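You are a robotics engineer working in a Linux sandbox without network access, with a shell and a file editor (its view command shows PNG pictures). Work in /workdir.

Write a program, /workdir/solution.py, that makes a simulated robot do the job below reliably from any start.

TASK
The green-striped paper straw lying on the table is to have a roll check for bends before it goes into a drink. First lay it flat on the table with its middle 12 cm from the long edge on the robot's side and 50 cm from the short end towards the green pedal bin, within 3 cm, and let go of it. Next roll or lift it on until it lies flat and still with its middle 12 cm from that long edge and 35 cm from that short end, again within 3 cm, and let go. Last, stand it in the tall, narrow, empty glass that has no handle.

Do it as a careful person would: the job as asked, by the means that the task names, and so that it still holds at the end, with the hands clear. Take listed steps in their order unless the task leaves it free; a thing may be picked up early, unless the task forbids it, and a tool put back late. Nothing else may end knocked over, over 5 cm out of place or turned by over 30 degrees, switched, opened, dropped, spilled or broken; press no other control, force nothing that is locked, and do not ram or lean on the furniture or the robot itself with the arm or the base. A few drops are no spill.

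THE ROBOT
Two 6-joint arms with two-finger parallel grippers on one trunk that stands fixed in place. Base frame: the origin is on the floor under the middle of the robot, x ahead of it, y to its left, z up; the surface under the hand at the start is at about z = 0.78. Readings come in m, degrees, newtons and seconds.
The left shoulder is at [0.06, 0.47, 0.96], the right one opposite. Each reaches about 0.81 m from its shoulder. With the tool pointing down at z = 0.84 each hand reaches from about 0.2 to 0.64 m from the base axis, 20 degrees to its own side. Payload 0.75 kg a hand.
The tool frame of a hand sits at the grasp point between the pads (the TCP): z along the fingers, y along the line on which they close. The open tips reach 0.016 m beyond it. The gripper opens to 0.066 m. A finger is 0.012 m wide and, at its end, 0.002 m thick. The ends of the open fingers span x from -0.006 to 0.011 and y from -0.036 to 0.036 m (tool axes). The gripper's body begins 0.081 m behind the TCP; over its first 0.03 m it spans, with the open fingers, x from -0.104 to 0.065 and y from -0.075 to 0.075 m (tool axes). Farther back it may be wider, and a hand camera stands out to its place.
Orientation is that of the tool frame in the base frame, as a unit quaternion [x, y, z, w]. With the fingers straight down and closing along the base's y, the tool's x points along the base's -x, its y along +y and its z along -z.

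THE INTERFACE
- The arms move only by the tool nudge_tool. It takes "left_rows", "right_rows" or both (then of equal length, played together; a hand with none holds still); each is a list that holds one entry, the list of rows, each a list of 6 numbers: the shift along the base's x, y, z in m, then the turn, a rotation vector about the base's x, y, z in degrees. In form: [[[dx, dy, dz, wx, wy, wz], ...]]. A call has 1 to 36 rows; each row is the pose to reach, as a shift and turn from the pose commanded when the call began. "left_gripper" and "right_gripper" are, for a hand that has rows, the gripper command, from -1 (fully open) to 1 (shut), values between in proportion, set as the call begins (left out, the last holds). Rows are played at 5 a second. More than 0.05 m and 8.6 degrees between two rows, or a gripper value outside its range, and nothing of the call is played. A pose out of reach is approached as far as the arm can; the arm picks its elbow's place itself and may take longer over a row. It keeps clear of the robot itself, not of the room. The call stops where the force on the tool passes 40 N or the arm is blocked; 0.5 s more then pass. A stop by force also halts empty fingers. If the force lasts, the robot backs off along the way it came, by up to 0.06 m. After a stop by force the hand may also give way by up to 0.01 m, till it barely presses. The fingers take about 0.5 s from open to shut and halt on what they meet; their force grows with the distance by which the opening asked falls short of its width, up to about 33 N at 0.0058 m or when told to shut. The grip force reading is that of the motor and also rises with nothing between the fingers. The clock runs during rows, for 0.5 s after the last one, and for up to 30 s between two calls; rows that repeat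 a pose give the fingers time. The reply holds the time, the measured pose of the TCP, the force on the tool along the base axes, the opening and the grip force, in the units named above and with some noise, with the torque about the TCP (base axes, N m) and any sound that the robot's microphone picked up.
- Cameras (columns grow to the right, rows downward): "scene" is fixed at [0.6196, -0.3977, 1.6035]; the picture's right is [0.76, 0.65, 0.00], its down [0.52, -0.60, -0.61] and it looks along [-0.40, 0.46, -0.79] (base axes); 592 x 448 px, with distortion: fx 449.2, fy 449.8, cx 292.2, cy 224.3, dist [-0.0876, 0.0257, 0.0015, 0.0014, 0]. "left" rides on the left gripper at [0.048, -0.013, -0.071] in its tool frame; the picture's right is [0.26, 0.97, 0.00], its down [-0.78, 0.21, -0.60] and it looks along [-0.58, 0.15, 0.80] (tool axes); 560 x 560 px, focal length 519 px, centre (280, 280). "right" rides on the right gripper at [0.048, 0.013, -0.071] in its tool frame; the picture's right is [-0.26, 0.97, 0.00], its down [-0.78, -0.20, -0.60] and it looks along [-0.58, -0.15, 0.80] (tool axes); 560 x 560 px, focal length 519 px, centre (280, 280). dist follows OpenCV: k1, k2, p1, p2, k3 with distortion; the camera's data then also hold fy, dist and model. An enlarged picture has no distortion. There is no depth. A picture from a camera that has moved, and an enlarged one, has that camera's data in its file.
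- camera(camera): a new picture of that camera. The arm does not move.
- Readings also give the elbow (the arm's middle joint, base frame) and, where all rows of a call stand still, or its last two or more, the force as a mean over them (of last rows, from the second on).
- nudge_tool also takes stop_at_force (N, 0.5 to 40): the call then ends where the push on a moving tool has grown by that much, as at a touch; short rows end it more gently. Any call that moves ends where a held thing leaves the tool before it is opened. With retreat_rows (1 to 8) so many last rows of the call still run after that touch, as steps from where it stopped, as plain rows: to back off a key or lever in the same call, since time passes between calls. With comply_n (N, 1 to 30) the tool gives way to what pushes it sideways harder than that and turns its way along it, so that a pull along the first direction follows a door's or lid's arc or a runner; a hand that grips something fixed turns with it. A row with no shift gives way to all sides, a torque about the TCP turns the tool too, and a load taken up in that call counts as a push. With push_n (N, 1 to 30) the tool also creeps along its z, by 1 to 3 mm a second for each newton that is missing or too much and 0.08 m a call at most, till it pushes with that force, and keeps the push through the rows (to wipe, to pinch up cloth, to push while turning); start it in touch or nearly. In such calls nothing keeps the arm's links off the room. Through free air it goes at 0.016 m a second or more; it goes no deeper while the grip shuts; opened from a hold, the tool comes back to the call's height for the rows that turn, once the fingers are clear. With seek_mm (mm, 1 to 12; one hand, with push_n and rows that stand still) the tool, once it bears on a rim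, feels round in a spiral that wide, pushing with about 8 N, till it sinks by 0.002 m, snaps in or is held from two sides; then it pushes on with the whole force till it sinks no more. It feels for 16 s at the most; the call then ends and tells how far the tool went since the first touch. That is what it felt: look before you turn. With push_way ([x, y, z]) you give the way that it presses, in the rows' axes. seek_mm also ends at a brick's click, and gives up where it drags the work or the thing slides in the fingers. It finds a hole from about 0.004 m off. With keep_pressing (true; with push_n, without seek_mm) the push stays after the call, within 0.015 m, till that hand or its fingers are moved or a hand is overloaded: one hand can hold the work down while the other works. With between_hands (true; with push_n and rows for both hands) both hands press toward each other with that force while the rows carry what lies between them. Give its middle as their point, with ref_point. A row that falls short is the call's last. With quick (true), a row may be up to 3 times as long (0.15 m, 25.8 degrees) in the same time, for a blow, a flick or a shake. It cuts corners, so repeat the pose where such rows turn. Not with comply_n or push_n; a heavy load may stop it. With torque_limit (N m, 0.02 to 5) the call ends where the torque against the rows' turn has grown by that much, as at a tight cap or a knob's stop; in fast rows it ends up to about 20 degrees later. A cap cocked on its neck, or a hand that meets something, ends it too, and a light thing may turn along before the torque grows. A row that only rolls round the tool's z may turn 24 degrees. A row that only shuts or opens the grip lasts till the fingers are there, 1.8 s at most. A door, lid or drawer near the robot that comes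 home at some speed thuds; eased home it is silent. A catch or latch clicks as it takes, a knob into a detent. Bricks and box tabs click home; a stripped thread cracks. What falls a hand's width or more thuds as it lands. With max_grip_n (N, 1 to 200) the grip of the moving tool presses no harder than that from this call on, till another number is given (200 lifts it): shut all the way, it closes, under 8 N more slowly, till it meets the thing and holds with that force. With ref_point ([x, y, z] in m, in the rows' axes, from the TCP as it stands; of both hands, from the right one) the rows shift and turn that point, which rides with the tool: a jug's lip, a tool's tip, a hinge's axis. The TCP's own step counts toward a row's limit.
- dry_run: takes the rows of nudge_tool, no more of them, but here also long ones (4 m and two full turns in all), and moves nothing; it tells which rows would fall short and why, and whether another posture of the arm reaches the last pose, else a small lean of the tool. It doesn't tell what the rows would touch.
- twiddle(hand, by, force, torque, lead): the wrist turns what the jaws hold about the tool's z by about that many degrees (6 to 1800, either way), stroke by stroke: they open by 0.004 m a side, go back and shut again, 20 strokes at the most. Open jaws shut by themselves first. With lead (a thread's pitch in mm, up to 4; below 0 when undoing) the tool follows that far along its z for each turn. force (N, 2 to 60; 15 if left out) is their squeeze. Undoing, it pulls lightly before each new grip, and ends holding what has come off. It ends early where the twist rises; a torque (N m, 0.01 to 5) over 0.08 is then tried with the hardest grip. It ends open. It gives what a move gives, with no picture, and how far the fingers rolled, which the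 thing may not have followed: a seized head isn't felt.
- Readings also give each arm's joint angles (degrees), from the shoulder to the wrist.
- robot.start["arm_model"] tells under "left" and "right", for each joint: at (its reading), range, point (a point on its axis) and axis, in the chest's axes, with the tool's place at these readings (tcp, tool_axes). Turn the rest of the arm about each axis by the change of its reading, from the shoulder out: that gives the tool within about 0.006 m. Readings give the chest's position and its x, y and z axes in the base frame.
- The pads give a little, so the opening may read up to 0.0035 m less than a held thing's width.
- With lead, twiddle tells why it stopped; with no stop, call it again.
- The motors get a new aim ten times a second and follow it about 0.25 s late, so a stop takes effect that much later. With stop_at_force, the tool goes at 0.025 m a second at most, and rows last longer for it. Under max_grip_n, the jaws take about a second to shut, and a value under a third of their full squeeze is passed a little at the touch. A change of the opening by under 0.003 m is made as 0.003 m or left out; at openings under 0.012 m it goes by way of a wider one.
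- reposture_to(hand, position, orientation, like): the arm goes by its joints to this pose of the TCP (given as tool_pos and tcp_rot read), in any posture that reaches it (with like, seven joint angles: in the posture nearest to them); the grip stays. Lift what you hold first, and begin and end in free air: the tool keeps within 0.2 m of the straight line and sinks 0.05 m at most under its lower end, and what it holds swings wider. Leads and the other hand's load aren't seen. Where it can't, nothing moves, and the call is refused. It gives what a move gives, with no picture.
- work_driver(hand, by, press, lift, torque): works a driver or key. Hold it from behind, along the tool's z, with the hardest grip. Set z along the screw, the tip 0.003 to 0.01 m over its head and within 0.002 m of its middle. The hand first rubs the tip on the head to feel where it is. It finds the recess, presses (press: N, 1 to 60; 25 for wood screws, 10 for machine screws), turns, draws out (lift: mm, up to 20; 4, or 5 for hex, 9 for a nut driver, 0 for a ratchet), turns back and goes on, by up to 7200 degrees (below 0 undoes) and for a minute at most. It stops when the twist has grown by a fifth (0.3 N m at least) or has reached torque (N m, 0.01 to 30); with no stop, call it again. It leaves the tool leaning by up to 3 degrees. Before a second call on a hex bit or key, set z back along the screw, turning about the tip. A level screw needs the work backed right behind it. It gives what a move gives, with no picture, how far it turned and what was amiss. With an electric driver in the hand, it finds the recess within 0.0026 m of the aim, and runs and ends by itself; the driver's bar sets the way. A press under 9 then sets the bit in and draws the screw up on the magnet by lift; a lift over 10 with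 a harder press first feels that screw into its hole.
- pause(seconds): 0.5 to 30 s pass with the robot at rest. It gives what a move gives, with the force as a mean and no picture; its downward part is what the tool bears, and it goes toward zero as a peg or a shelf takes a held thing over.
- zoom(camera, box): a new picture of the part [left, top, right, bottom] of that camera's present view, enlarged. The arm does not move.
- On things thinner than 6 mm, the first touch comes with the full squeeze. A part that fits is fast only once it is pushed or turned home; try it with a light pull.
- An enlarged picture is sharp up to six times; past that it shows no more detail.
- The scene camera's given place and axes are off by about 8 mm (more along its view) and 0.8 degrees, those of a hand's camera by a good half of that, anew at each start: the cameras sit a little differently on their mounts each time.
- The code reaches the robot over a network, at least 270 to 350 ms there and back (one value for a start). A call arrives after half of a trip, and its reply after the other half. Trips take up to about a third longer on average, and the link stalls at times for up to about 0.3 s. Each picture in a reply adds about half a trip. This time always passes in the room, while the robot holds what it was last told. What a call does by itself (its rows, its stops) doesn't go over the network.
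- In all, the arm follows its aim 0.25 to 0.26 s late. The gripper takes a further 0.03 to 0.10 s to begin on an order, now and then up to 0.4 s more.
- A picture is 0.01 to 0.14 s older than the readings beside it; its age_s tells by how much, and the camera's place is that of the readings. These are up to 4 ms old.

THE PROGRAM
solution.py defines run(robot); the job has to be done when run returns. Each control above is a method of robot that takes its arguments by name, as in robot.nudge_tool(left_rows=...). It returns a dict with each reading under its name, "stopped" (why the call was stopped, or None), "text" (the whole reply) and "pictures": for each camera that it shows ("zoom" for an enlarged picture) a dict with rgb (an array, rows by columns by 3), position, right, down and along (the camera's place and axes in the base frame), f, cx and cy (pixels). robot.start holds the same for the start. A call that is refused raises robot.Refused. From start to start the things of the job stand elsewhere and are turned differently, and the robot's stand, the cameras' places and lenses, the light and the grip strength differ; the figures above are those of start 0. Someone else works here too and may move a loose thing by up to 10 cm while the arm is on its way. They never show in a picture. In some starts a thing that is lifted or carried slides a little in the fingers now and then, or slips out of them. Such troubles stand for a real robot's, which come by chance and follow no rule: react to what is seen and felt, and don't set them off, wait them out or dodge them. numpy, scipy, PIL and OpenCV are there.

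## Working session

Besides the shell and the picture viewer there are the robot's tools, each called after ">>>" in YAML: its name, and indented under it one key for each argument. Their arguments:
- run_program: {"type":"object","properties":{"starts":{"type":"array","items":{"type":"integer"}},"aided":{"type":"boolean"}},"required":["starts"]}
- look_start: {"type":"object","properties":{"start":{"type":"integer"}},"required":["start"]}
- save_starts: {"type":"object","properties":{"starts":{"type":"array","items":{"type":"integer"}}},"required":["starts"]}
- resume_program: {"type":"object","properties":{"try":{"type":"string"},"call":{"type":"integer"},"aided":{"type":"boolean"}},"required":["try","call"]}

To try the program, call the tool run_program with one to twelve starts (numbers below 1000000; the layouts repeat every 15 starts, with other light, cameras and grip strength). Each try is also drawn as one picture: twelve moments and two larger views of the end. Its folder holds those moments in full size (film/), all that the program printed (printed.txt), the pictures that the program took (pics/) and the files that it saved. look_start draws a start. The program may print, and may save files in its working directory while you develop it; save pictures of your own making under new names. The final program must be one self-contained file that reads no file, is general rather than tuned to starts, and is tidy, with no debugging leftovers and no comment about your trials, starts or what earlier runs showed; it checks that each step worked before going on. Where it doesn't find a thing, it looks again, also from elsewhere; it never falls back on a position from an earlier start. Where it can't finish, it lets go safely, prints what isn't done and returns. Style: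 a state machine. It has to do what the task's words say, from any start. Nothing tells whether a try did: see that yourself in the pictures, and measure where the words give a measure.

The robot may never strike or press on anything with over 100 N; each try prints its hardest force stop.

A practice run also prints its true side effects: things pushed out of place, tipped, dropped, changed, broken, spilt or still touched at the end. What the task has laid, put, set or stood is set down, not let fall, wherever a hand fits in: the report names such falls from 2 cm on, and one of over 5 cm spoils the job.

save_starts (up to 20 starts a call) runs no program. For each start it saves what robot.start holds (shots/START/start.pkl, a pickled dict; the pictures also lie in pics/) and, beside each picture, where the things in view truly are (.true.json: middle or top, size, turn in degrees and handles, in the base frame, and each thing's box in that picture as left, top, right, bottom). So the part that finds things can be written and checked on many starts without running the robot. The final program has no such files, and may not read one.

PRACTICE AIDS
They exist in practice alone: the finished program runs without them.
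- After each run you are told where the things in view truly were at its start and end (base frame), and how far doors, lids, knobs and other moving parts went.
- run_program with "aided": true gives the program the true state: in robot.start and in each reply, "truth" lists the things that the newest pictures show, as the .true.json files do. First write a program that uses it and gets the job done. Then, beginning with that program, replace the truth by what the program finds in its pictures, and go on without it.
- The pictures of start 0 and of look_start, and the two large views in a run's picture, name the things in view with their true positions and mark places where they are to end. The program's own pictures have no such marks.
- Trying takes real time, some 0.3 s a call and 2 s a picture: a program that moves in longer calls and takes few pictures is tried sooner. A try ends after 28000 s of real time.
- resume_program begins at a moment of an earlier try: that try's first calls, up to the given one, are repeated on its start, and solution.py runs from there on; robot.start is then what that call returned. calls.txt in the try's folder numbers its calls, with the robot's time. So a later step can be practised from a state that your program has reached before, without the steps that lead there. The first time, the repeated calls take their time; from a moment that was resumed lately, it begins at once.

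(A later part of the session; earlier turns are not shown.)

```bash
cd /workdir; cat dev/p_find.py
```

```text
# ---------------------------------------------------------------- the table's edges

def find_edge(pictures, grains, inwards):
    """The table's edge with the table towards bearing `inwards`, as (normal, offset), or None.

    The top ends where the pictures stop agreeing on its grain; a step in colour there pins it down.
    """
    def slope(image, degrees):
        way = level(degrees)
        return way[0] * np.gradient(image, axis=0) + way[1] * np.gradient(image, axis=1)

    along = np.array([slope(g, inwards + 90) * (g != 0) for g in grains])
    views = (along != 0).sum(axis=0)
    power = (along ** 2).sum(axis=0)
    agreed = (along.sum(axis=0) ** 2 - power) / np.maximum(views - 1, 1)
    steps = 0
    for picture, seen in zip(pictures, along != 0):
        change = slope(picture.from_above(np.log(picture.rgb + 8), TABLE_CELLS, CELL)[0], inwards)
        tint = change - change.mean(axis=2, keepdims=True)
        strength = np.abs(change.mean(axis=2)) + 4 * np.linalg.norm(tint, axis=2)
        steps = steps + strength / (strength + 0.08) * (cv2.dilate(seen.astype(np.uint8), np.ones((5, 5))) > 0)
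    shared = cv2.dilate((views > 1).astype(np.uint8), np.ones((15, 15))) > 0
    best, edge = 0.015, None
    for normal in level(inwards + np.arange(-8, 8.1, 0.25)):
        depth = TABLE_CELLS[shared] @ normal
        bins = np.round((depth - depth.min()) / CELL).astype(int)
        step, looks, common, total = (np.bincount(bins, m[shared]) for m in (steps, views, agreed, power))
        top = np.clip(common / (total + 3), 0, 0.35)
        onset = np.convolve(top, np.r_[np.ones(10), np.zeros(3), -np.ones(10)] / 10, "same")
        step /= np.convolve(looks, np.ones(9) / 9, "same") + 60
        score = (step - np.convolve(step, np.ones(21) / 21, "same")).clip(0) * onset.clip(0)
        if score.max() > best:
            best, edge = score.max(), (normal, depth.min() + CELL * score.argmax())
    return edge


class Table:
    """The table's top, measured from the near long edge and from the short end on the robot's right."""

    def __init__(self, long_edge, short_end):
        self.normals = np.array([long_edge[0], short_end[0]])
        self.offsets = np.array([long_edge[1], short_end[1]])

    def point(self, from_edge, from_end):
        return np.append(np.linalg.solve(self.normals[:, :2], self.offsets + [from_edge, from_end]), STRAW_Z)

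    def measure(self, points):
        return points @ self.normals.T - self.offsets


# ---------------------------------------------------------------- the glass

def rim_evidence(picture, cells, cell):
    """For each cell at rim height, how much of a thin dark ring of the rim's size is seen around it."""
    light, seen = picture.from_above(np.log(picture.rgb.mean(axis=2) + 8), cells, cell)
    light = blur(light, 0.001 / cell)
    margin = int((GLASS_RADIUS + 0.006) / cell)
    light, seen = np.pad(light, margin, mode="edge"), np.pad(seen, margin)

    def shifted(image, offset):
        i, j = margin + np.round(offset[:2] / cell).astype(int)
        return image[i:i + cells.shape[0], j:j + cells.shape[1]]

    total = 0
    for way in level(np.arange(0, 360, 10)):
        inner, ring, outer = (shifted(light, (GLASS_RADIUS - 0.0005 + d) * way) for d in (-0.0035, 0, 0.0035))
        total = total + np.clip((np.minimum(inner, outer) - ring) / 0.12, 0, 1) * shifted(seen, GLASS_RADIUS * way)
    return total / 36


def find_rim(pictures, middle, reach, needed=1):
    """The middle of the rim within `reach` of a point, if so many pictures show it there, else None.

    The ring is sought at the tall glass's height and width, so pictures from two sides agree on no
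    other vessel.
    """
    cell = 0.001
    cells = grid(middle[:2] - reach, middle[:2] + reach, cell, RIM_Z)
    maps = [rim_evidence(picture, cells, cell) for picture in pictures]
    votes = blur(sum(cv2.dilate(m, np.ones((9, 9))) ** 2 for m in maps), 2)
    i, j = np.unravel_index(votes.argmax(), votes.shape)
    near = np.s_[max(i - 12, 0):i + 13, max(j - 12, 0):j + 13]
    places, rays = [], []
    for picture, evidence in zip(pictures, maps):
        if evidence[near].max() > 0.45:
            places.append(picture.place)
            rays.append(unit(cells[near].reshape(-1, 3)[evidence[near].argmax()] - picture.place))
    return nearest_to_rays(places, rays, cells[i, j], [1, 1, 0.003]) if len(rays) >= needed else None


def follow_rim(pictures, known):
    """The rim once more, or None. One picture can confirm its place; it takes two to establish a new one."""
    rim = find_rim(pictures, known, RIM_SEARCH)
    if rim is None or np.linalg.norm(rim - known) < 0.015:
        return rim
    return find_rim(pictures, known, RIM_SEARCH, needed=2)


# ---------------------------------------------------------------- the straw

@dataclass
class Sighting:
    """The straw in one picture: the pixels at which it ends, and whether each is a true end."""
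    picture: Picture
    pixels: np.ndarray
    whole: np.ndarray
    stripes: int


def stripe_chain(centres, first, second):
    """The evenly spaced run of stripes through two neighbouring ones; it bridges short gaps."""
    chain = [first, second]
    for _ in range(2):
        pitch = np.linalg.norm(centres[chain[-1]] - centres[chain[-2]])
        while True:
            way = unit(centres[chain[-1]] - centres[chain[max(-len(chain), -8)]])
            offset = centres - centres[chain[-1]]
            ahead, aside = offset @ way / pitch, np.abs(offset @ [-way[1], way[0]]) / pitch
            fits = np.flatnonzero((ahead > 0.5) & (ahead < (5 if len(chain) > 3 else 1.5)) & (aside < 0.3))
            if not len(fits):
                break
            chain.append(fits[np.argmin(ahead[fits])])
            if 0.7 < ahead[chain[-1]] < 1.4:
                pitch *= (1 + ahead[chain[-1]]) / 2
        chain.reverse()
    return chain


def trace_straw(picture, rgb, centres, least):
    """Check that a run of green stripes has white between them, and follow it to its ends."""
    gaps = np.linalg.norm(np.diff(centres, axis=0), axis=1)
    regular = np.abs(np.log(gaps[1:] / gaps[:-1])) < 0.25
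    stripe, between = (sample(rgb, p[None])[0] for p in (centres, (centres[1:] + centres[:-1]) / 2))
    white = (between[:, 0] > 1.25 * np.maximum(stripe[1:, 0], stripe[:-1, 0])) & (between.min(1) > 0.65 * between.max(1))
    if regular.sum() < least - 2 or regular.mean() < 0.5 or white.mean() < 0.65:
        return None
    vx, vy, *middle = cv2.fitLine(centres.astype(np.float32), cv2.DIST_HUBER, 0, 0.01, 0.01).ravel()
    pixels, whole = [], []
    for run, spaces, whites in ((centres, gaps, between), (centres[::-1], gaps[::-1], between[::-1])):
        way = np.array([vx, vy]) * np.sign((run[0] - middle) @ [vx, vy])
        pitch = np.median(spaces[:3])
        trail = middle + ((run[0] - middle) @ way + np.linspace(0, 1.6, 17)[:, None] * pitch) * way
        colours = sample(rgb, trail[None])[0]
        paper = np.median(whites[:3].mean(axis=1))
        behind = colours[-4:].mean()
        on_straw = (greenness(colours) > 0.5 * greenness(colours[0])) | (colours.mean(axis=1) > (paper + behind) / 2)
        pixels.append(trail[max(np.flatnonzero(on_straw[:11]), default=0)])
        whole.append(picture.contains(trail[-1]) and behind > 0.25 * paper)
    return Sighting(picture, np.array(pixels), np.array(whole), len(centres))


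def greenness(rgb):
    return (rgb[..., 1] - np.maximum(rgb[..., 0], rgb[..., 2])) / (rgb.mean(axis=-1) + 25)


def find_straw(picture, least=5):
    """The longest green-and-white striped line in a picture, if it has at least so many stripes, or None."""
    rgb = blur(picture.rgb, 0.8)
    light = rgb.mean(axis=2) > 60
    if light.any():
        rgb = rgb * (rgb[light].mean() / np.median(rgb[light], axis=0)) ** 0.5
    rgb = rgb.astype(np.float32)
    green = greenness(rgb)
    best = None
    for threshold in (0.07, 0.13, 0.22):
        _, _, stats, centres = cv2.connectedComponentsWithStats((green > threshold).astype(np.uint8), connectivity=4)
        area = stats[:, cv2.CC_STAT_AREA]
        centres, area = centres[(area > 3) & (area < 3000)], area[(area > 3) & (area < 3000)]
        used = set()
        for first in np.argsort(-area)[:300] if len(area) >= least else ():
            distance = np.linalg.norm(centres - centres[first], axis=1)
            second = np.argsort(distance)[1]
            if first in used or distance[second] > 4 * np.sqrt(area[first]):
                continue
            chain = stripe_chain(centres, first, second)
            seen = trace_straw(picture, rgb, centres[chain], least) if len(chain) >= least else None
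            if seen:
                used.update(chain)
                best = seen if best is None or seen.stripes > best.stripes else best
    return best


@dataclass
class Straw:
    """The straw's ends; how far the sightings miss it, how unsure it is, and how long a stretch they show."""
    ends: np.ndarray
    misfit: float
    doubt: float
    shown: float

    @property
    def middle(self):
        return self.ends.mean(axis=0)

    @property
    def way(self):
        return unit(self.ends[1] - self.ends[0])


def fit_straw(sightings, guess, doubt, pinch=None):
    """The straw that best explains the sightings, given a guess at its ends and a point it is held by."""
    rays = [s.picture.rays(s.pixels) for s in sightings]

    def errors(ends):
        middle, way = ends.mean(axis=0), unit(ends[1] - ends[0])
        aside, beyond, places = [], [], []
        for seen, ray in zip(sightings, rays):
            start, slant = seen.picture.place - middle, ray @ way
            along = (start @ way - (ray @ start) * slant) / (1 - slant ** 2 + 1e-6)
            over = (along * np.sign(along - along.mean()) - STRAW_LENGTH / 2) * np.sqrt(1 - slant ** 2 + 1e-6) / 0.003
            aside.append(unit(np.cross(ray, way)) @ start / 0.002)
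            beyond.append(np.where(over > 0, over, seen.whole * over / np.sqrt(1 + over ** 2 / 9)))
            places.append(along)
        return np.ravel(aside), np.ravel(beyond), np.ravel(places)

    def misfit(flat):
        ends = flat.reshape(2, 3)
        span = ends[1] - ends[0]
        held = [] if pinch is None else np.cross(pinch - ends[0], unit(span)) / 0.004
        return np.concatenate([*errors(ends)[:2], held, ((ends - guess) / doubt).ravel(),
                               [(np.linalg.norm(span) - STRAW_LENGTH) / 0.001]])

    fit = least_squares(misfit, np.ravel(guess), x_scale=0.01)
    ends = fit.x.reshape(2, 3)
    aside, beyond, places = errors(ends)
    spread = np.sqrt(np.diag(np.linalg.inv(fit.jac.T @ fit.jac)).max())
    return Straw(ends, max(np.abs(aside).max() * 0.002, beyond.max() * 0.003), spread, np.ptp(places))


def lying_straw(sightings, guess=None):
    """The straw on the understanding that it lies flat on the table."""
    doubt = 0.02
    if guess is None:
        best = max(sightings, key=lambda s: s.stripes)
        order = np.argsort(~best.whole)
        start, towards = best.picture.at_height(best.pixels[order], STRAW_Z)
        guess, doubt = np.array([start, start + STRAW_LENGTH * unit(towards - start)]), 0.1
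    return fit_straw(sightings, guess, [doubt, doubt, 0.0005])


# ---------------------------------------------------------------- other things on the table

VOXEL = 0.01
CLUTTER_LOW, CLUTTER_HIGH = np.array([0.15, -0.6, TABLE_Z]), np.array([0.85, 0.65, TABLE_Z + 0.3])
VOXELS = np.stack([grid(CLUTTER_LOW, CLUTTER_HIGH, VOXEL, z)
                   for z in np.arange(CLUTTER_LOW[2], CLUTTER_HIGH[2], VOXEL)], axis=2)


def solid(mask, pixel_size):
    """A mask without thin lines such as the straw, with its gaps filled, and a little enlarged."""
    for operation, width in ((cv2.MORPH_OPEN, 0.011), (cv2.MORPH_CLOSE, 0.04), (cv2.MORPH_DILATE, 0.011)):
        disc = cv2.getStructuringElement(cv2.MORPH_ELLIPSE, (int(width / pixel_size) | 1,) * 2)
        mask = cv2.morphologyEx(mask.astype(np.uint8), operation, disc)
    return mask.astype(np.float32)


class Clutter:
    """The things that stand on the table, carved out of voxels by their outlines in many pictures."""

    def __init__(self, table, scene, hand_pictures):
        self.table, self.scene = table, scene
        self.filled, self.empty = self.outlines(hand_pictures)

    def outlines(self, pictures):
        """How many pictures show a colour at each voxel that isn't the table's, and where one sees the table through it.

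        Dark parts, such as the arms, tell nothing either way.
        """
        voxels = VOXELS.reshape(len(VOXELS), -1, 3)
        strip = np.array([[self.table.point(u, v) for u in np.arange(0.02, 0.26, 0.02)] for v in np.arange(0.05, 0.9, 0.02)])
        filled, empty = np.zeros(voxels.shape[:2], int), np.zeros(voxels.shape[:2], bool)
        for picture in pictures:
            colour = np.log(blur(picture.rgb, 1.0) + 8)
            in_view = picture.contains(picture.project(strip))
            if in_view.sum() < 20:
                continue
            plain = sample(colour, picture.project(strip))[in_view]
            colour -= np.median(plain[plain.mean(axis=1) >= np.median(plain.mean(axis=1))], axis=0)
            light, tint = colour.mean(axis=2), np.ptp(colour, axis=2)
            foreign = solid((tint > 0.35) | (light > 0.35), picture.pixel_size(strip[in_view].mean(axis=0)))
            pixels = picture.project(voxels)
            below = meet_level(picture.place, (voxels - picture.place).reshape(-1, 3), TABLE_Z).reshape(voxels.shape)
            tells = picture.contains(pixels) & (self.table.measure(below).min(axis=-1) > 0.015)
            marked = sample(foreign, pixels) > 0
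            filled += tells & marked
            empty |= tells & ~marked & (sample(light, pixels) > -0.8)
        return filled, empty

    def distances(self, scene, hand_pictures):
        """For each voxel, how far it is from any thing. The first pictures count only where the scene is unchanged."""
        filled, empty = self.outlines([scene, *hand_pictures])
        change = np.log((blur(scene.rgb, 1.0) + 8) / (blur(self.scene.rgb, 1.0) + 8))
        changed = solid(np.abs(change - np.median(change)).max(axis=2) > 0.3, scene.pixel_size(self.table.point(0.3, 0.5)))
        changed = sample(changed, scene.project(VOXELS.reshape(len(VOXELS), -1, 3))) > 0
        things = ~empty & np.where(changed, filled >= 2, (filled + self.filled >= 3) & ~self.empty)
        heights = VOXELS[..., 2] - TABLE_Z
        parts, _ = label(things.reshape(heights.shape) & (heights > 0.025) & (heights < 0.185))
        things = (parts > 0) & (np.bincount(parts.ravel())[parts] > 40)
        things = np.logical_or.accumulate(things[..., ::-1], axis=2)[..., ::-1]
        return distance_transform_edt(~things) * VOXEL if things.any() else np.ones(things.shape)
```

```bash
cd /workdir; cat dev/p_arm.py; cat dev/p_plan.py
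```

```text
# ---------------------------------------------------------------- arms
# A pose is [x, y, z, heading, tilt]. The fingers always close along a level line; heading is the
# way that the hand camera faces, and tilt leans the fingers from straight down towards it (degrees).

def axes_of(pose):
    """The tool's x, y and z axes, as the columns of a matrix, for any array of poses."""
    pose = np.asarray(pose, float)
    ahead, side = level(pose[..., 3]), level(pose[..., 3] + 90)
    tilt = np.radians(pose[..., 4:5])
    x = -np.cos(tilt) * ahead - np.sin(tilt) * UP
    z = np.sin(tilt) * ahead - np.cos(tilt) * UP
    return np.stack([x, side, z], axis=-1)


def pinching(point, heading, tilt):
    """The poses that have the pads at a point."""
    *xyz, heading, tilt = np.broadcast_arrays(*np.moveaxis(point, -1, 0), heading, tilt)
    pose = np.stack([*xyz, heading, tilt], axis=-1).astype(float)
    return shifted(pose, -axes_of(pose) @ PINCH)


def shifted(pose, shift):
    return np.concatenate([pose[..., :3] + shift, pose[..., 3:]], axis=-1)


def backed(pose, distance):
    return shifted(pose, -distance * axes_of(pose)[..., 2])


def line(start, end, count):
    return np.linspace(np.asarray(start, float), np.asarray(end, float), count, axis=-2)


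class Arm:
    """One arm: what it can reach, and moves that are reckoned from where it really is."""

    def __init__(self, robot, side):
        self.robot, self.side, self.reading = robot, side, robot.start
        model = robot.start["arm_model"][side]
        chain = np.array([model["point"][k] for k in (1, 3, 5)] + [model["tcp"]])
        self.shoulder = chain[0] + robot.start["chest position"]
        self.upper, self.fore, self.hand = np.linalg.norm(np.diff(chain, axis=0), axis=1)
        outwards = np.sign(self.shoulder[1])
        self.watch = np.array([*(self.shoulder + [0.23, -0.02 * outwards, 0.12]), -60 * outwards, 10])

    @property
    def position(self):
        return np.array(self.reading[self.side + "_tool_pos"], float)

    @property
    def axes(self):
        return Rotation.from_quat(self.reading[self.side + "_tcp_rot"]).as_matrix()

    @property
    def pose(self):
        _, y, z = self.axes.T
        heading = bearing(y) - 90
        return np.array([*self.position, heading, np.degrees(np.arctan2(z @ level(heading), -z[2]))])

    @property
    def pinch(self):
        return self.position + self.axes @ PINCH

    @property
    def opening(self):
        return self.reading[self.side + "_gripper_width"]

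    @property
    def squeeze(self):
        return self.reading[self.side + "_grip_force"]

    @property
    def push(self):
        return self.reading[self.side + "_contact_force"][2]

    @property
    def holds_straw(self):
        return 0.002 < self.opening < 0.008 and self.squeeze > 0.6

    def posture(self, poses):
        """Elbow, wrist, the wrist's three angles and the distance from shoulder to wrist."""
        axes = axes_of(poses)
        wrist = poses[..., :3] - self.hand * axes[..., 2]
        out = wrist - self.shoulder
        span = np.linalg.norm(out, axis=-1)
        cosine = (self.upper ** 2 + span ** 2 - self.fore ** 2) / (2 * self.upper * span)
        rise = (np.arcsin(out[..., 2] / span) + np.arccos(np.clip(cosine, -1, 1)))[..., None]
        elbow = self.shoulder + self.upper * (np.cos(rise) * level(bearing(out)) + np.sin(rise) * UP)
        forearm = unit(wrist - elbow)
        hinge = unit(np.cross(forearm, axes[..., 2]))
        angles = np.stack([angle_about(forearm, level(bearing(out) + 90), hinge),
                           angle_about(hinge, forearm, axes[..., 2]),
                           angle_about(axes[..., 2], hinge, axes[..., 1])], axis=-1)
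        return elbow, wrist, angles, span

    def strain(self, poses):
        """0 where the arm is at ease; 1 and more where it is near a limit or its wrist is straight."""
        _, _, angles, span = self.posture(poses)
        roll, bend, spin = np.moveaxis(np.abs(angles), -1, 0)
        full = self.upper + self.fore
        return np.max([ramp(span, full - 0.09, full - 0.02), ramp(span, 0.28, 0.2), ramp(roll, 100, 150),
                       ramp(bend, 40, 18), ramp(bend, 100, 118), ramp(spin, 130, 162)], axis=0)

    def raised(self, pose, z=TRAVEL_Z):
        """A pose taken up to a height, and drawn in towards the shoulder as far as that needs."""
        pose = shifted(pose, max(z - pose[2], 0) * UP)
        out = self.posture(pose)[1] - self.shoulder
        room = np.sqrt(max((self.upper + self.fore - 0.05) ** 2 - out[2] ** 2, 0.04))
        return shifted(pose, -max(np.hypot(*out[:2]) - room, 0) * level(bearing(out)))

    def can_follow(self, way):
        strain = self.strain(way)
        return np.abs(np.diff(self.posture(way)[2], axis=0)).max() < 45 and strain.max() < max(1.2, strain[0] + 0.1)

    def way(self, start, end):
        """The straight way between two poses, turning the way round that the wrist allows, or None."""
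        ways = (line(start, [*end[:3], start[3] + turn, end[4]], 25) for turn in both_turns(start[3], end[3]))
        return next((way for way in ways if self.can_follow(way)), None)

    def nearest(self, way):
        """Which pose of a way the tool is closest to."""
        turns = np.abs(wrap(way - self.pose)[:, 3:]).sum(axis=1)
        return int(np.argmin(np.linalg.norm(way[:, :3] - self.position, axis=1) + 0.002 * turns))

    def call(self, rows, opening=None):
        """Play rows. False if they were cut short because the straw stirred in the fingers, which still hold it."""
        options = {self.side + "_rows": [np.asarray(rows, float).tolist()]}
        if opening is not None:
            options[self.side + "_gripper"] = float(1 - 2 * opening / FULL_OPENING)
        self.reading = self.robot.nudge_tool(**options)
        stopped = self.reading["stopped"]
        if stopped and not ("left the tool" in stopped and self.holds_straw):
            raise Hindered(stopped)
        return not stopped

    def follow(self, way, gently=False, opening=None):
        """Go along a way that begins about where the tool is."""
        for _ in range(6):
            if self.play(way, gently, opening):
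                return
            way = way[min(self.nearest(way), len(way) - 2):]
        raise Hindered("the straw keeps sliding in the fingers")

    def play(self, way, gently, opening):
        step, turn = (0.018, 5) if gently else (0.035, 7)
        steps = np.diff(way, axis=0)
        progress = np.append(0, np.cumsum(np.maximum(np.linalg.norm(steps[:, :3], axis=1) / step,
                                                     np.linalg.norm(steps[:, 3:], axis=1) / turn) + 1e-6))
        count = int(progress[-1] + np.linalg.norm(way[0, :3] - self.position) / step) + 1
        poses = np.column_stack([np.interp(np.linspace(0, progress[-1], count + 1), progress, c) for c in way.T])
        for first in range(0, count, MAX_ROWS):
            part = poses[first:first + MAX_ROWS + 1]
            fade = np.linspace(1, 0, len(part))[1:, None]
            askew = Rotation.from_matrix(self.axes @ axes_of(part[0]).T).as_rotvec()
            shifts = part[1:, :3] + fade * (self.position - part[0, :3]) - self.position
            turns = Rotation.from_rotvec(fade * askew) * Rotation.from_matrix(axes_of(part[1:]) @ self.axes.T)
            if not self.call(np.hstack([shifts, turns.as_rotvec(degrees=True)]), opening):
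                return False
        return True

    def move(self, goal, gently=False, opening=None):
        way = self.way(self.pose, goal)
        if way is None:
            raise Hindered(f"the {self.side} arm has no straight way to {np.round(goal, 3)}")
        self.follow(way, gently, opening)

    def settle(self, goal, tolerance):
        """Soft joints leave the tool short of its aim: go on asking until it is there."""
        for _ in range(4):
            if np.linalg.norm(goal[:3] - self.position) < tolerance:
                return
            self.move(goal, gently=True)

    def travel(self, goal, opening=None):
        """Take the empty hand to a high pose, over the top of everything."""
        if self.position[2] < TRAVEL_Z - 0.03:
            self.move(self.raised(self.pose))
        if self.way(self.pose, goal) is None:
            self.move(np.array([*self.watch[:3], 0, 0]))
        if np.abs(goal[:3] - self.position).max() > 0.02 or np.abs(wrap(goal - self.pose)[3:]).max() > 5:
            self.move(goal, opening=opening)

    def rise(self, distance):
        self.call([[0, 0, distance, 0, 0, 0]])

    def touch_down(self, goal):
        """Sink by millimetres until something bears the hand. True if that is at the table's height.

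        The joints stick now and then, so a short halt counts only if the push on the tool grows with it.
        """
        self.move(shifted(goal, HEIGHT_DOUBT * UP), gently=True)
        heights, pushes = [self.position[2]], [self.push]
        for _ in range(50):
            self.rise(-0.001)
            heights.append(self.position[2])
            pushes.append(self.push)
            low = heights[-1] < goal[2] + HEIGHT_DOUBT
            steps = 12 if not low else 3 if self.push > np.median(pushes[:5]) + TOUCH_FORCE else 8
            if len(heights) > steps and heights[-1 - steps] - heights[-1] < 0.00015 * steps:
                return low
        return False

    def grip(self, opening):
        with suppress(Hindered):
            self.call(np.zeros((2, 6)), opening)

    def grip_lightly(self):
        """Close in short stages, so that the straw lines up with the pads before it takes any force.

        Fingers that meet something well short of the opening asked follow up with their full squeeze,
        so each stage asks for little less than the gap that the last one has cleared. Narrow openings
        come in fixed steps, counted from twice the opening that the stroke begins at.
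        """
        gap = 3 * STRAW_RADIUS
        self.grip(NEAR_OPENING)
        self.rise(0.003)
        for wanted in np.linspace(*HOLD_FORCES, 24):
            self.grip(NEAR_OPENING)
            self.grip(gap - (gap - 2 * self.opening) % GRIP_STEP + GRIP_STEP / 3)
            if self.opening > 2 * STRAW_RADIUS and self.squeeze > DRAG_FORCE:
                self.rise(0.003)
            elif self.squeeze > wanted or self.opening < 1.5 * STRAW_RADIUS:
                break
            else:
                gap = np.clip(self.opening, 2 * STRAW_RADIUS, gap)
        return self.holds_straw


def both_turns(start, end):
    short = wrap(end - start)
    return short, short - np.copysign(360, short)


# ---------------------------------------------------------------- planning

FINGERS = np.array([(x * wide, y * apart, z) for x in (-1, 1) for y in (-1, 0, 1)
                    for z, wide, apart in ((0.016, 0.008, 0.026), (-0.02, 0.016, 0.04), (-0.05, 0.022, 0.053))])
HOUSING = np.array([*itertools.product((-0.035, 0.035), np.linspace(-0.075, 0.075, 5), (-0.081, -0.115)),
                    *itertools.product((-0.104, -0.07), (-0.03, 0.03), (-0.081, -0.13)),
                    *itertools.product((0.065,), (-0.03, 0, 0.03), (-0.06, -0.11))])
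LINK_RADIUS = 0.045
HEADINGS = np.arange(0.0, 360.0, 15.0)
TILTS = np.arange(-30.0, 31.0, 10.0)
OFFSETS = np.array([-0.072, -0.06, -0.03, 0.0, 0.03, 0.06, 0.072])
SWEEPS = np.array([0.0, -0.02, 0.02])
NEVER = 1000.0


@dataclass
class Plan:
    """A pick and what follows it. The straw's middle lies `offset` ahead of the pads.

    Where the hand has no room right over the straw it comes down to one side, wide open, and the
    far finger brings the straw in by the vector `sweep` as it closes.
    """
    arm: Arm
    offset: float
    sweep: np.ndarray
    pick: np.ndarray
    way: np.ndarray
    target: np.ndarray


def holding(middle, heading, tilt, offset):
    """The poses that hold a level straw."""
    return pinching(middle - np.asarray(offset)[..., None] * level(heading), heading, tilt)


def upright_tilt(tilt, offset):
    """The tilt at which the longer part of the straw points down."""
    return tilt - 90 * np.sign(offset)


def straw_in_tool(tilt, offset):
    """The ends of a straw that was picked up level, in tool axes."""
    ahead = axes_of([0, 0, 0, 0, tilt]).T @ level(0.0)
    return PINCH + (offset + np.array([[-0.5], [0.5]]) * STRAW_LENGTH) * ahead


class Planner:
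    """Chooses hand, grip and the straw's turn, with an eye on the steps that are still to come."""

    def __init__(self, arms, table, rim, clutter, tried):
        self.arms, self.table, self.rim, self.clutter = arms, table, rim, clutter
        self.tried = tried    # how often each (side, offset) has been used in vain

    def spot(self, step):
        """Where to lay the straw for a mark: a little aside if the glass crowds it."""
        mark = self.table.point(*MARKS[step])
        away = (mark - self.rim) * [1, 1, 0]
        return mark + unit(away) * np.clip(0.075 - np.linalg.norm(away), 0, 0.014)

    def from_glass(self, points):
        aside = np.linalg.norm((points - self.rim)[..., :2], axis=-1) - GLASS_RADIUS
        return np.hypot(aside.clip(0), (points[..., 2] - RIM_Z).clip(0))

    def from_clutter(self, points):
        index = np.moveaxis((points - CLUTTER_LOW) / VOXEL, -1, 0)
        return map_coordinates(self.clutter, index, order=1, mode="nearest")

    def pose_cost(self, arm, poses):
        """How awkward or crowded the poses are for the arm and its hand."""
        elbow, wrist, _, _ = arm.posture(poses)
        turned = np.swapaxes(axes_of(poses), -1, -2)
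        fingers, housing = (poses[..., None, :3] + points @ turned for points in (FINGERS, HOUSING))
        links = np.concatenate([line(backed(poses, 0.14)[..., :3], wrist, 2), line(wrist, elbow, 6)], axis=-2)

        def gap(distance):
            return np.min([distance(fingers).min(-1), distance(housing).min(-1),
                           distance(links).min(-1) - LINK_RADIUS], axis=0)

        glass = gap(self.from_glass)
        stand = gap(lambda p: np.hypot((p[..., 0] - STAND_FRONT).clip(0), (p[..., 2] - STAND_TOP).clip(0)))
        table = housing[..., 2].min(-1) - TABLE_Z
        tight = np.stack([arm.strain(poses), ramp(glass, 0.05, 0.012), ramp(stand, 0.04, 0.015), ramp(table, 0.04, 0.02)])
        return (tight ** 2).sum(0) + NEVER * (tight.max(0) > 1) + 6 * ramp(gap(self.from_clutter), 0.07, 0) ** 2

    def straw_cost(self, ends):
        points = line(ends[..., 0, :], ends[..., 1, :], 15)
        glass = ramp(self.from_glass(points).min(-1), 0.04, 0.012)
        return glass ** 2 + NEVER * (glass > 1) + 2 * ramp(self.from_clutter(points).min(-1), 0.03, 0) ** 2

    def hold_costs(self, middle, headings):
        """The cost of holding the lying straw, by arm, heading, tilt and offset."""
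        heading, tilt, offset = np.meshgrid(headings, TILTS, OFFSETS, indexing="ij")
        poses = holding(middle, heading, tilt, offset)
        habit = 0.25 * (tilt / 30) ** 2 + 0.1 * (offset / 0.07) ** 2
        return np.array([np.maximum(self.pose_cost(arm, poses), self.pose_cost(arm, backed(poses, HOVER))) + habit
                         for arm in self.arms])

    def lay_costs(self, middle):
        ends = middle + level(HEADINGS)[:, None] * np.array([[-0.5], [0.5]]) * STRAW_LENGTH
        return self.hold_costs(middle, HEADINGS) + self.straw_cost(ends)[:, None, None]

    def over_glass(self, heading, tilt, offset, z):
        """The poses that hold the straw upright with its lower end at height z on the glass's axis."""
        point = self.rim + (z - self.rim[2] + STRAW_LENGTH / 2 + np.abs(offset))[..., None] * UP
        return pinching(point, heading, upright_tilt(tilt, offset))

    def stand_costs(self):
        heading, tilt, offset = np.meshgrid(HEADINGS, TILTS, OFFSETS, indexing="ij")
        poses = np.array([self.over_glass(heading, tilt, offset, z)
                          for z in np.linspace(TABLE_Z + GLASS_FOOT, RIM_Z + RIM_CLEARANCE, 6)])
        poses = np.concatenate([poses, backed(poses[:1], HOVER)])
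        return np.array([self.pose_cost(arm, poses).max(0) for arm in self.arms]) + NEVER * (np.abs(offset) < 0.05)

    def outlook(self, middle, next_costs):
        """The cost of ending a step at `middle`, counting the best way to go on from there."""
        lay = self.lay_costs(middle)
        onward = (self.hold_costs(middle, HEADINGS) + next_costs.min(axis=1, keepdims=True)).min(axis=(0, 2, 3))
        onward = np.minimum(onward, np.roll(onward, len(HEADINGS) // 2))
        return lay + np.minimum(onward, 10)[:, None, None]

    def plan(self, straw, step):
        """The best plan for a step; failing that, one that lays the straw in a handier place; or None."""
        costs = self.stand_costs()
        for later in reversed(range(step, len(MARKS))):
            costs = self.outlook(self.spot(later), costs)
        plan = self.best_plan(straw, costs, self.spot(step) if step < len(MARKS) else None)
        for spot in ((0.15, 0.45), (0.15, 0.62), (0.2, 0.12)):
            if plan is None:
                middle = self.table.point(*spot)
                plan = self.best_plan(straw, self.outlook(middle, costs), middle, limit=10)
        return plan

    def best_plan(self, straw, end_costs, target, limit=NEVER):
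        headings = bearing(straw.way) + np.array([0, 180])
        turns = np.abs(wrap(HEADINGS - headings[:, None]))[..., None, None]
        sweeps = SWEEPS[:, None] * level(headings[0] + 90)
        picks = np.array([self.hold_costs(straw.middle + sweep, headings) + 0.6 * sweep.any() for sweep in sweeps])
        tried = np.array([[self.tried[arm.side, offset] for offset in OFFSETS] for arm in self.arms])
        costs = picks[:, :, :, None] + end_costs[:, None] + 0.002 * turns + 0.3 * tried[:, None, None, None] ** 2
        choices = (sweeps, self.arms, headings, HEADINGS, TILTS, OFFSETS)
        best, best_cost = None, limit
        for flat in np.argsort(costs, axis=None)[:400]:
            index = np.unravel_index(flat, costs.shape)
            if costs[index] >= best_cost:
                break
            sweep, arm, start, end, tilt, offset = (values[k] for values, k in zip(choices, index))
            pick = holding(straw.middle + sweep, start, tilt, offset)
            for way in self.ways(arm, straw.middle + sweep, pick, end, offset, target):
                cost = costs[index] + self.way_cost(arm, pick, way, offset)
                if cost < best_cost:
                    best, best_cost = Plan(arm, offset, sweep, pick, way, target), cost
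        return best

    def ways(self, arm, middle, pick, heading, offset, target):
        """Ways for the hand from a pick: low over the table to a target, or up and over the glass."""
        lifted = shifted(pick, CARRY_HEIGHT * UP)
        for turn in both_turns(pick[3], heading):
            if target is None:
                high = arm.raised(pick, RIM_Z + 0.13)
                over = self.over_glass(pick[3] + turn, pick[4], offset, RIM_Z + RIM_CLEARANCE)
                yield np.vstack([line(lifted, high, 10), line(high, over, 25)[1:]])
                continue
            progress = np.linspace(0, 1, 25)
            for early, late in ((0, 1), (0.5, 1), (0, 0.5)):
                turned = pick[3] + turn * np.clip((progress - early) / (late - early), 0, 1)
                yield holding(line(middle, target, 25) + CARRY_HEIGHT * UP, turned, pick[4], offset)

    def way_cost(self, arm, pick, way, offset):
        if not arm.can_follow(way):
            return NEVER
        hover = backed(pick, HOVER)
        ends = way[:, None, :3] + straw_in_tool(pick[4], offset) @ np.swapaxes(axes_of(way), -1, -2)
        coming = self.pose_cost(arm, line(hover, arm.raised(hover), 6))
        carrying = self.pose_cost(arm, way) + self.straw_cost(ends)
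        return 0.5 * (coming.max() + carrying.max()) + 0.001 * abs(way[-1, 3] - way[0, 3]) + NEVER * (
            max(coming.max(), carrying.max()) >= NEVER)

    def viewpoints(self, arm, point, busy, seen_from):
        """Poses from which `arm` sees a point from a new side and stays clear of the other arm, the best first."""
        heading, distance, z = np.meshgrid(np.arange(0.0, 360.0, 10.0), [0.2, 0.27, 0.33, 0.4], [1.05, 1.1])
        heading, distance, z = heading.ravel(), distance.ravel(), z.ravel()
        tilt = np.degrees(np.arctan2(distance + 0.07, z + 0.04 - point[2])) - CAMERA_SLANT
        poses = pinching(point - distance[:, None] * level(heading) + (z - point[2])[:, None] * UP, heading, tilt)
        elbow, wrist, _, _ = busy.posture(busy.pose)
        other = np.vstack([line(busy.position, wrist, 5), line(wrist, elbow, 5)])
        own = line(poses[:, :3], arm.posture(poses)[1], 5)
        apart = np.linalg.norm(own[:, :, None] - other, axis=-1).min(axis=(1, 2))
        costs = (self.pose_cost(arm, poses) + ramp(apart, 0.32, 0.2) ** 2 + NEVER * (apart < 0.2)
                 + 3 * np.abs(distance - 0.3) + (level(heading) @ level(bearing(point - seen_from))) ** 4)
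        chosen = []
        for k in np.argsort(costs):
            if costs[k] < NEVER and all(30 <= abs(wrap(heading[k] - pose[3])) <= 100 for pose in chosen):
                chosen.append(poses[k])
        return chosen[:3]
```

```bash
cd /workdir; head -c 29000 dev/p_job.py
```

```text
# ---------------------------------------------------------------- looking

class Eyes:
    """Takes pictures and gives them corrected cameras."""

    def __init__(self, robot):
        self.robot = robot
        self.reference = Picture(robot.start["pictures"]["scene"], "scene")
        self.table_grain = None

    def take(self, camera):
        return Picture(self.robot.camera(camera=camera)["pictures"][camera], camera)

    def hands(self, *arms):
        """Pictures from hand cameras; those that can't be tied to the table are left out."""
        return [tied for arm in arms for tied in calibrate([self.take(arm.side)], self.table_grain)]

    def scene(self, point=None, reach=None):
        """The scene picture, or the part within `reach` of a point, enlarged."""
        if point is None:
            picture = self.take("scene")
        else:
            size = self.reference.size
            half = size * min(reach / self.reference.pixel_size(point) / size[1], 0.5)
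            middle = np.clip(self.reference.project(point), half, size - half)
            box = [int(v) for v in (*(middle - half), *(middle + half))]
            picture = Picture(self.robot.zoom(camera="scene", box=box)["pictures"]["zoom"], "scene")
        picture.place, picture.axes = self.reference.place, self.reference.axes
        return picture


def sightings_in(pictures):
    return [seen for seen in map(find_straw, pictures) if seen]


# ---------------------------------------------------------------- the job

class State(Enum):
    SURVEY = auto()
    LOOK = auto()
    PICK = auto()
    LAY = auto()
    STAND = auto()
    RECOVER = auto()
    GIVE_UP = auto()
    END = auto()


STEPS = ("lay the straw 50 cm from the short end", "lay the straw 35 cm from the short end",
         "stand the straw in the glass")

# Poses that show the strip of table in front of the robot and its corner; a second set looks from elsewhere.
SURVEYS = ({"right": ([0.33, -0.22, 1.08, 90, -15], [0.30, -0.42, 1.10, 90, -22], [0.42, -0.40, 1.10, -80, -15]),
            "left": ([0.33, 0.13, 1.06, -90, 0], [0.38, 0.27, 1.06, -70, -15])},
           {"right": ([0.36, -0.28, 1.06, -90, 0], [0.27, -0.50, 1.10, 70, -20], [0.45, -0.25, 1.06, 20, 0]),
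            "left": ([0.28, 0.20, 1.08, -100, -10], [0.42, 0.30, 1.08, 10, 0])})


class Job:
    def __init__(self, robot):
        self.robot, self.eyes = robot, Eyes(robot)
        self.arms = [Arm(robot, side) for side in ("left", "right")]
        self.survey_pictures = [Picture(robot.start["pictures"][arm.side], arm.side) for arm in self.arms]
        self.table = self.clutter = self.rim = self.straw = self.planner = self.plan = self.held = None
        self.expected = None      # where the straw should be found next
        self.released = False     # it was just set down for the present step
        self.tried = Counter()    # the grips used so far for the present step
        self.step = self.surveys = self.misses = 0

    def run(self):
        actions = {State.SURVEY: self.survey, State.LOOK: self.look, State.PICK: self.pick, State.LAY: self.lay,
                   State.STAND: self.stand, State.RECOVER: self.recover, State.GIVE_UP: self.give_up}
        state = State.SURVEY
        for count in itertools.count():
            if state is State.END:
                return
            if count > 40:
                state = State.GIVE_UP
            try:
                state = actions[state]()
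            except (Hindered, self.robot.Refused) as trouble:
                print(f"{state.name}: {trouble}")
                state = State.RECOVER

    def tour(self, poses):
        """Pictures from a set of survey poses."""
        self.stand_by()
        for arm in self.arms:
            for pose in poses[arm.side]:
                arm.travel(np.array(pose, float))
                yield self.eyes.take(arm.side)
            arm.travel(arm.watch)

    def stand_by(self):
        for arm in sorted(self.arms, key=lambda a: a.position[2]):
            arm.travel(arm.watch, opening=FULL_OPENING)

    def survey(self):
        """Calibrate the cameras, then find the table's edges and the glass."""
        if self.surveys > len(SURVEYS):
            print("The table's corner or the glass could not be found.")
            return State.GIVE_UP
        self.surveys += 1
        self.survey_pictures += self.tour(SURVEYS[(self.surveys - 1) % len(SURVEYS)])
        self.eyes.reference = self.eyes.take("scene")
        pictures = calibrate([self.eyes.reference] + self.survey_pictures)
        if self.eyes.reference not in pictures or len(pictures) < 4:
            return State.SURVEY
        grains = np.array([grain(picture) for picture in pictures])
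        edges = [find_edge(pictures, grains, inwards) for inwards in (0, 90)]
        if None in edges or abs(edges[0][0] @ edges[1][0]) > 0.05:
            return State.SURVEY
        table = Table(*edges)
        self.rim = find_rim(pictures, table.point(0.2, 0.45), np.array([0.25, 0.5]), needed=2)
        if self.rim is None:
            return State.SURVEY
        on_top = table.measure(TABLE_CELLS).min(axis=-1) > 0
        self.eyes.table_grain = (on_top * grains.sum(axis=0) / np.maximum((grains != 0).sum(axis=0), 1)).astype(np.float32)
        self.clutter = Clutter(table, self.eyes.reference, [p for p in pictures if p.camera != "scene"])
        self.table, self.expected = table, table.point(0.16, 0.58)
        return State.LOOK

    def look(self):
        """With the hands clear, see how things lie, check the last step and plan the next."""
        self.stand_by()
        pictures = [self.eyes.scene(), *self.eyes.hands(*self.arms)]
        self.planner = Planner(self.arms, self.table, self.rim, self.clutter.distances(pictures[0], pictures[1:]), self.tried)
        rim = self.search_glass(pictures[1:])
        if rim is None:
            print("The glass is not where it was.")
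            return State.SURVEY
        self.rim = self.planner.rim = rim
        self.straw = self.search_straw(pictures[1:])
        if self.straw is None:
            self.misses += 1
            print("The straw was not found.")
            return State.GIVE_UP if self.misses > 2 else State.LOOK
        self.expected, self.misses = self.straw.middle, 0
        released, self.released = self.released, False
        if self.is_in_glass(self.straw):
            if self.step < len(MARKS):
                return State.GIVE_UP
            print("Done: the straw stands in the glass.")
            return State.END
        if released and self.step < len(MARKS):
            place = self.table.measure(self.straw.middle)
            if np.linalg.norm(place - MARKS[self.step]) < MARK_TOLERANCE and self.is_flat(self.straw):
                print(f"Done: the straw lies {place[0] * 100:.1f} cm from the edge, {place[1] * 100:.1f} cm from the end.")
                self.step += 1
                self.tried.clear()
        self.plan = self.planner.plan(self.straw, self.step)
        if self.plan is None:
            self.misses += 1
            print("No hand can take the straw as it lies.")
            return State.GIVE_UP
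        return State.PICK

    def search_glass(self, pictures):
        """Take more and more pictures until they show the rim."""
        for picture in itertools.chain([self.eyes.scene(self.rim, RIM_SEARCH)], self.views_of(self.rim)):
            pictures = [*pictures, picture]
            rim = follow_rim(pictures, self.rim)
            if rim is not None:
                self.stand_by()
                return rim
        return None

    def search_straw(self, pictures):
        """Take more and more pictures until two from different places agree on the straw, if possible on all of it."""
        sightings = []
        for picture in itertools.chain(pictures, self.search_views(sightings)):
            for seen in sightings_in([picture]):
                for earlier in sightings[::-1]:
                    straw = self.explain([earlier, seen])
                    if straw and (straw.shown > STRAW_LENGTH - 0.02 or len(sightings) > 2):
                        self.stand_by()
                        return straw
                sightings.append(seen)
        return None

    def search_views(self, sightings):
        """Pictures of where the straw is expected, then of the whole table, then from the survey's poses."""
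        tiles = [self.table.point(u, v) for u in (0.15, 0.45) for v in (0.55, 0.25, 0.85)]
        yield self.eyes.scene(self.expected, 0.17)
        for tile in tiles:
            if not any(seen.picture.camera == "scene" for seen in sightings):
                yield self.eyes.scene(tile, 0.17)
        point = lying_straw(sightings[-1:]).middle if sightings and self.expected[2] < STRAW_Z + 0.02 else self.expected
        yield from self.views_of(point)
        for poses in SURVEYS:
            for picture in self.tour(poses):
                yield from calibrate([picture], self.eyes.table_grain)

    def views_of(self, point):
        """Pictures of a point from several sides, by one hand after the other."""
        for arm, other in itertools.permutations(sorted(self.arms, key=lambda a: -abs(a.shoulder[1] - point[1]))):
            for pose in self.planner.viewpoints(arm, point, other, self.eyes.reference.place):
                arm.travel(pose)
                yield from self.eyes.hands(arm)
            arm.travel(arm.watch)

    def explain(self, sightings):
        """The straw, if two sightings pin it down: flat on the table, in the glass or lying on something."""
        first, second = (seen.picture.place for seen in sightings)
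        if np.linalg.norm(first - second) < 0.1 or sum(seen.stripes for seen in sightings) < 20:
            return None
        flat = lying_straw(sightings)
        upright = self.rim + np.array([[GLASS_FOOT], [GLASS_FOOT + STRAW_LENGTH]]) * UP - GLASS_HEIGHT * UP
        fits = [flat] + [fit_straw(sightings, guess, 0.1) for guess in (upright, flat.ends)]
        return next((fit for fit in fits if fit.misfit < 0.007 and fit.doubt < 0.008), None)

    def is_flat(self, straw):
        return np.abs(straw.ends[:, 2] - STRAW_Z).max() < 0.008

    def is_in_glass(self, straw):
        low, high = sorted(straw.ends, key=lambda end: end[2])
        if high[2] < RIM_Z or low[2] > RIM_Z - 0.015:
            return False
        at_rim = low + (high - low) * (RIM_Z - low[2]) / (high[2] - low[2])
        return max(np.linalg.norm((point - self.rim)[:2]) for point in (low, at_rim)) < GLASS_RADIUS + 0.004

    def pick(self):
        """Come down on the straw, correcting by the hand's camera, and take it."""
        arm, pick, offset, sweep = self.plan.arm, self.plan.pick, self.plan.offset, self.plan.sweep
        opening = FULL_OPENING if sweep.any() else PICK_OPENING
        self.tried[arm.side, offset] += 1
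        arm.travel(arm.raised(backed(pick, HOVER)), opening=opening)
        self.check_glass()
        arm.move(backed(pick, HOVER), opening=opening)
        self.check_glass()
        straw = self.see_below(arm)
        turn = wrap(bearing(straw.way) - bearing(self.straw.way))
        pick = holding(straw.middle + sweep, pick[3] + turn, pick[4], offset)
        if np.linalg.norm((pick - self.plan.pick)[:3]) > 0.02 or abs(turn) > 12:
            raise Hindered("the straw has been moved")
        arm.move(backed(pick, 0.025), gently=True)
        arm.settle(backed(pick, 0.02), 0.005)
        pick = self.astride_straw(arm, pick)
        if not arm.touch_down(pick):
            raise Hindered("the fingers did not come down on the table")
        if not arm.grip_lightly():
            raise Hindered("the fingers closed on nothing")
        self.held = (straw.ends - arm.position) @ arm.axes
        self.held[:, 1] = 0
        arm.move(shifted(arm.pose, CARRY_HEIGHT * UP), gently=True)
        arm.settle(shifted(pick, CARRY_HEIGHT * UP), 0.012)
        self.must_hold()
        return State.STAND if self.plan.target is None else State.LAY

    def see_below(self, arm):
        """The straw as the hand's camera sees it from close above."""
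        picture = self.eyes.take(arm.side)
        calibrate([picture], self.eyes.table_grain)
        seen = find_straw(picture, least=3)
        if seen is None:
            raise Hindered("the straw is not where it was")
        return lying_straw([seen], self.straw.ends)

    def astride_straw(self, arm, pick):
        """The pick, shifted if a last picture shows the straw close to where a finger will come down."""
        seen = find_straw(self.eyes.take(arm.side), least=3)
        if seen is None:
            raise Hindered("the straw is not to be seen between the fingers")
        ends = seen.picture.at_height(seen.pixels, STRAW_Z)
        across = unit(np.cross(ends[1] - ends[0], UP))
        aside = (ends[0] - pick[:3] - axes_of(pick) @ PINCH) @ across
        room = arm.opening / 2 - 0.01
        if abs(aside) > room + 0.01:
            raise Hindered("the straw is no longer between the fingers")
        return shifted(pick, (aside - np.clip(aside, -room, room)) * across)

    def check_glass(self):
        """The plan keeps clear of the glass only as long as nobody moves it."""
        rim = find_rim([self.eyes.scene(self.rim, RIM_SEARCH)], self.rim, RIM_SEARCH)
        if rim is not None and np.linalg.norm(rim - self.rim) > 0.02:
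            raise Hindered("the glass has been moved")

    def held_ends(self):
        return self.plan.arm.position + self.held @ self.plan.arm.axes.T

    def see_held(self, pictures, doubt):
        """Bring `held` up to date, for the straw may have slid or swung in the fingers. Tells how unsure it is."""
        arm, sightings = self.plan.arm, sightings_in(pictures)
        straw = sightings and fit_straw(sightings, self.held_ends(), doubt, arm.pinch)
        if not straw or straw.misfit > 0.008:
            return np.inf
        self.held = (straw.ends - arm.position) @ arm.axes
        return straw.doubt

    def must_hold(self):
        if not self.plan.arm.holds_straw:
            raise Hindered("the straw is not in the fingers")

    def lay(self):
        """Carry the straw low over the table, bring its middle over the target and set it down."""
        arm, target = self.plan.arm, self.plan.target
        self.check_glass()
        self.expected = target
        arm.follow(self.plan.way, gently=True)
        self.must_hold()
        other = next(a for a in self.arms if a is not arm)
        self.see_held([self.eyes.scene(target, 0.16), *self.eyes.hands(other)], 0.02)
        down = shifted(self.plan.way[-1], -CARRY_HEIGHT * UP)
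        down[:2] = arm.position[:2] + (target - self.held_ends().mean(axis=0))[:2]
        arm.settle(shifted(down, 0.015 * UP), 0.005)
        self.must_hold()
        if not arm.touch_down(down):
            raise Hindered("something is in the way under the straw")
        self.released = True
        self.let_go(arm)
        return State.LOOK

    def let_go(self, arm):
        """Take the load off the fingertips, so that they don't wedge on the table, then open and back away."""
        arm.rise(0.004)
        arm.grip(LOOSE_OPENING)
        arm.move(backed(arm.pose, HOVER), gently=True)

    def stand(self):
        """Turn the straw upright over the glass, aim it with two cameras, lower it to the bottom and let go."""
        arm = self.plan.arm
        other = next(a for a in self.arms if a is not arm)
        arm.follow(self.plan.way, gently=True)
        self.must_hold()
        self.expected = self.rim - GLASS_HEIGHT / 3 * UP
        views = deque(self.planner.viewpoints(other, self.rim + 0.02 * UP, arm, self.eyes.reference.place))
        self.see_straw_and_rim(other, views, 0.015)
        for height in (RIM_Z + 0.025, RIM_Z - 0.03):
            for _ in range(4):
                self.lower_to(height)
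                self.see_straw_and_rim(other, views, 0.006)
                low = min(self.held_ends(), key=lambda end: end[2])
                if np.linalg.norm((low - self.rim)[:2]) < (0.008 if height > RIM_Z else 0.018):
                    break
                if height < RIM_Z:
                    raise Hindered("the straw has missed the glass")
            else:
                raise Hindered("the straw can't be brought over the glass")
        self.lower_to(TABLE_Z + GLASS_FOOT + 0.02)
        self.lower_to(TABLE_Z + GLASS_FOOT + 0.003)
        arm.grip(PICK_OPENING)
        arm.move(backed(arm.pose, HOVER), gently=True)
        return State.LOOK

    def see_straw_and_rim(self, other, views, doubt):
        """Look with the scene camera and with the other hand, from one view after another, until both are clear."""
        pictures = [self.eyes.scene((self.plan.arm.pinch + 2 * self.rim) / 3, 0.17)]
        for _ in range(len(views)):
            other.travel(views[0])
            pictures += self.eyes.hands(other)
            rim = follow_rim(pictures, self.rim)
            if self.see_held(pictures, doubt) < 0.0065 and rim is not None:
                self.rim = rim
                return
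            views.rotate(-1)
        raise Hindered("the held straw and the glass can't be made out")

    def lower_to(self, height):
        """Bring the straw upright, with its lower end at a height and its part below the rim on the glass's axis."""
        arm = self.plan.arm
        low, high = sorted(self.held, key=lambda end: (arm.axes @ end)[2])
        goal = arm.pose
        lean = arm.axes @ (high - low)
        goal[4] += np.clip(np.degrees(np.arctan2(lean @ level(goal[3]), lean[2])), -20, 20)
        share = max(RIM_Z - height, 0) / 2 / STRAW_LENGTH
        goal[:2] = (self.rim - axes_of(goal) @ (low + share * (high - low)))[:2]
        goal[2] = height - (axes_of(goal) @ low)[2]
        if np.linalg.norm((goal[:3] - arm.position)[:2]) > 0.015:
            arm.move(np.array([*goal[:2], max(goal[2], arm.position[2]), *goal[3:]]), gently=True)
        arm.move(goal, gently=True)
        arm.settle(goal, 0.005)
        self.must_hold()

    def recover(self):
        """Set down what is held, and get the hands off the table."""
        for arm in self.arms:
            arm.reading = self.robot.pause(seconds=0.5)
            if self.plan and arm is self.plan.arm and arm.holds_straw:
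                self.take_back(arm)
            if arm.position[2] < TRAVEL_Z - 0.03 and self.plan and arm is self.plan.arm:
                self.let_go(arm)
        return State.LOOK if self.table else State.SURVEY

    def take_back(self, arm):
        """Carry the straw back the way it came, down to the table."""
        way = self.plan.way
        end = way[-1]
        if self.plan.target is None and np.linalg.norm(end[:3] - arm.position) < 0.25 and abs(end[4] - arm.pose[4]) < 25:
            arm.move(np.array([*arm.position[:2], end[2] + 0.01, *arm.pose[3:]]), gently=True)
            way = way[::-1]
        else:
            way = way[arm.nearest(way)::-1]
        if len(way) > 1:
            arm.move(way[0], gently=True)
            arm.follow(way, gently=True)
        arm.touch_down(shifted(arm.pose, (self.plan.pick[2] - arm.position[2]) * UP))
        self.expected = self.straw.middle

    def give_up(self):
        print("Not done:", "; ".join(STEPS[self.step:]))
        for action in (self.recover, self.stand_by):
            try:
                action()
            except (Hindered, self.robot.Refused) as trouble:
                print(f"The hands could not be cleared: {trouble}")
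        return State.END


def run(robot):
    Job(robot).run()
```

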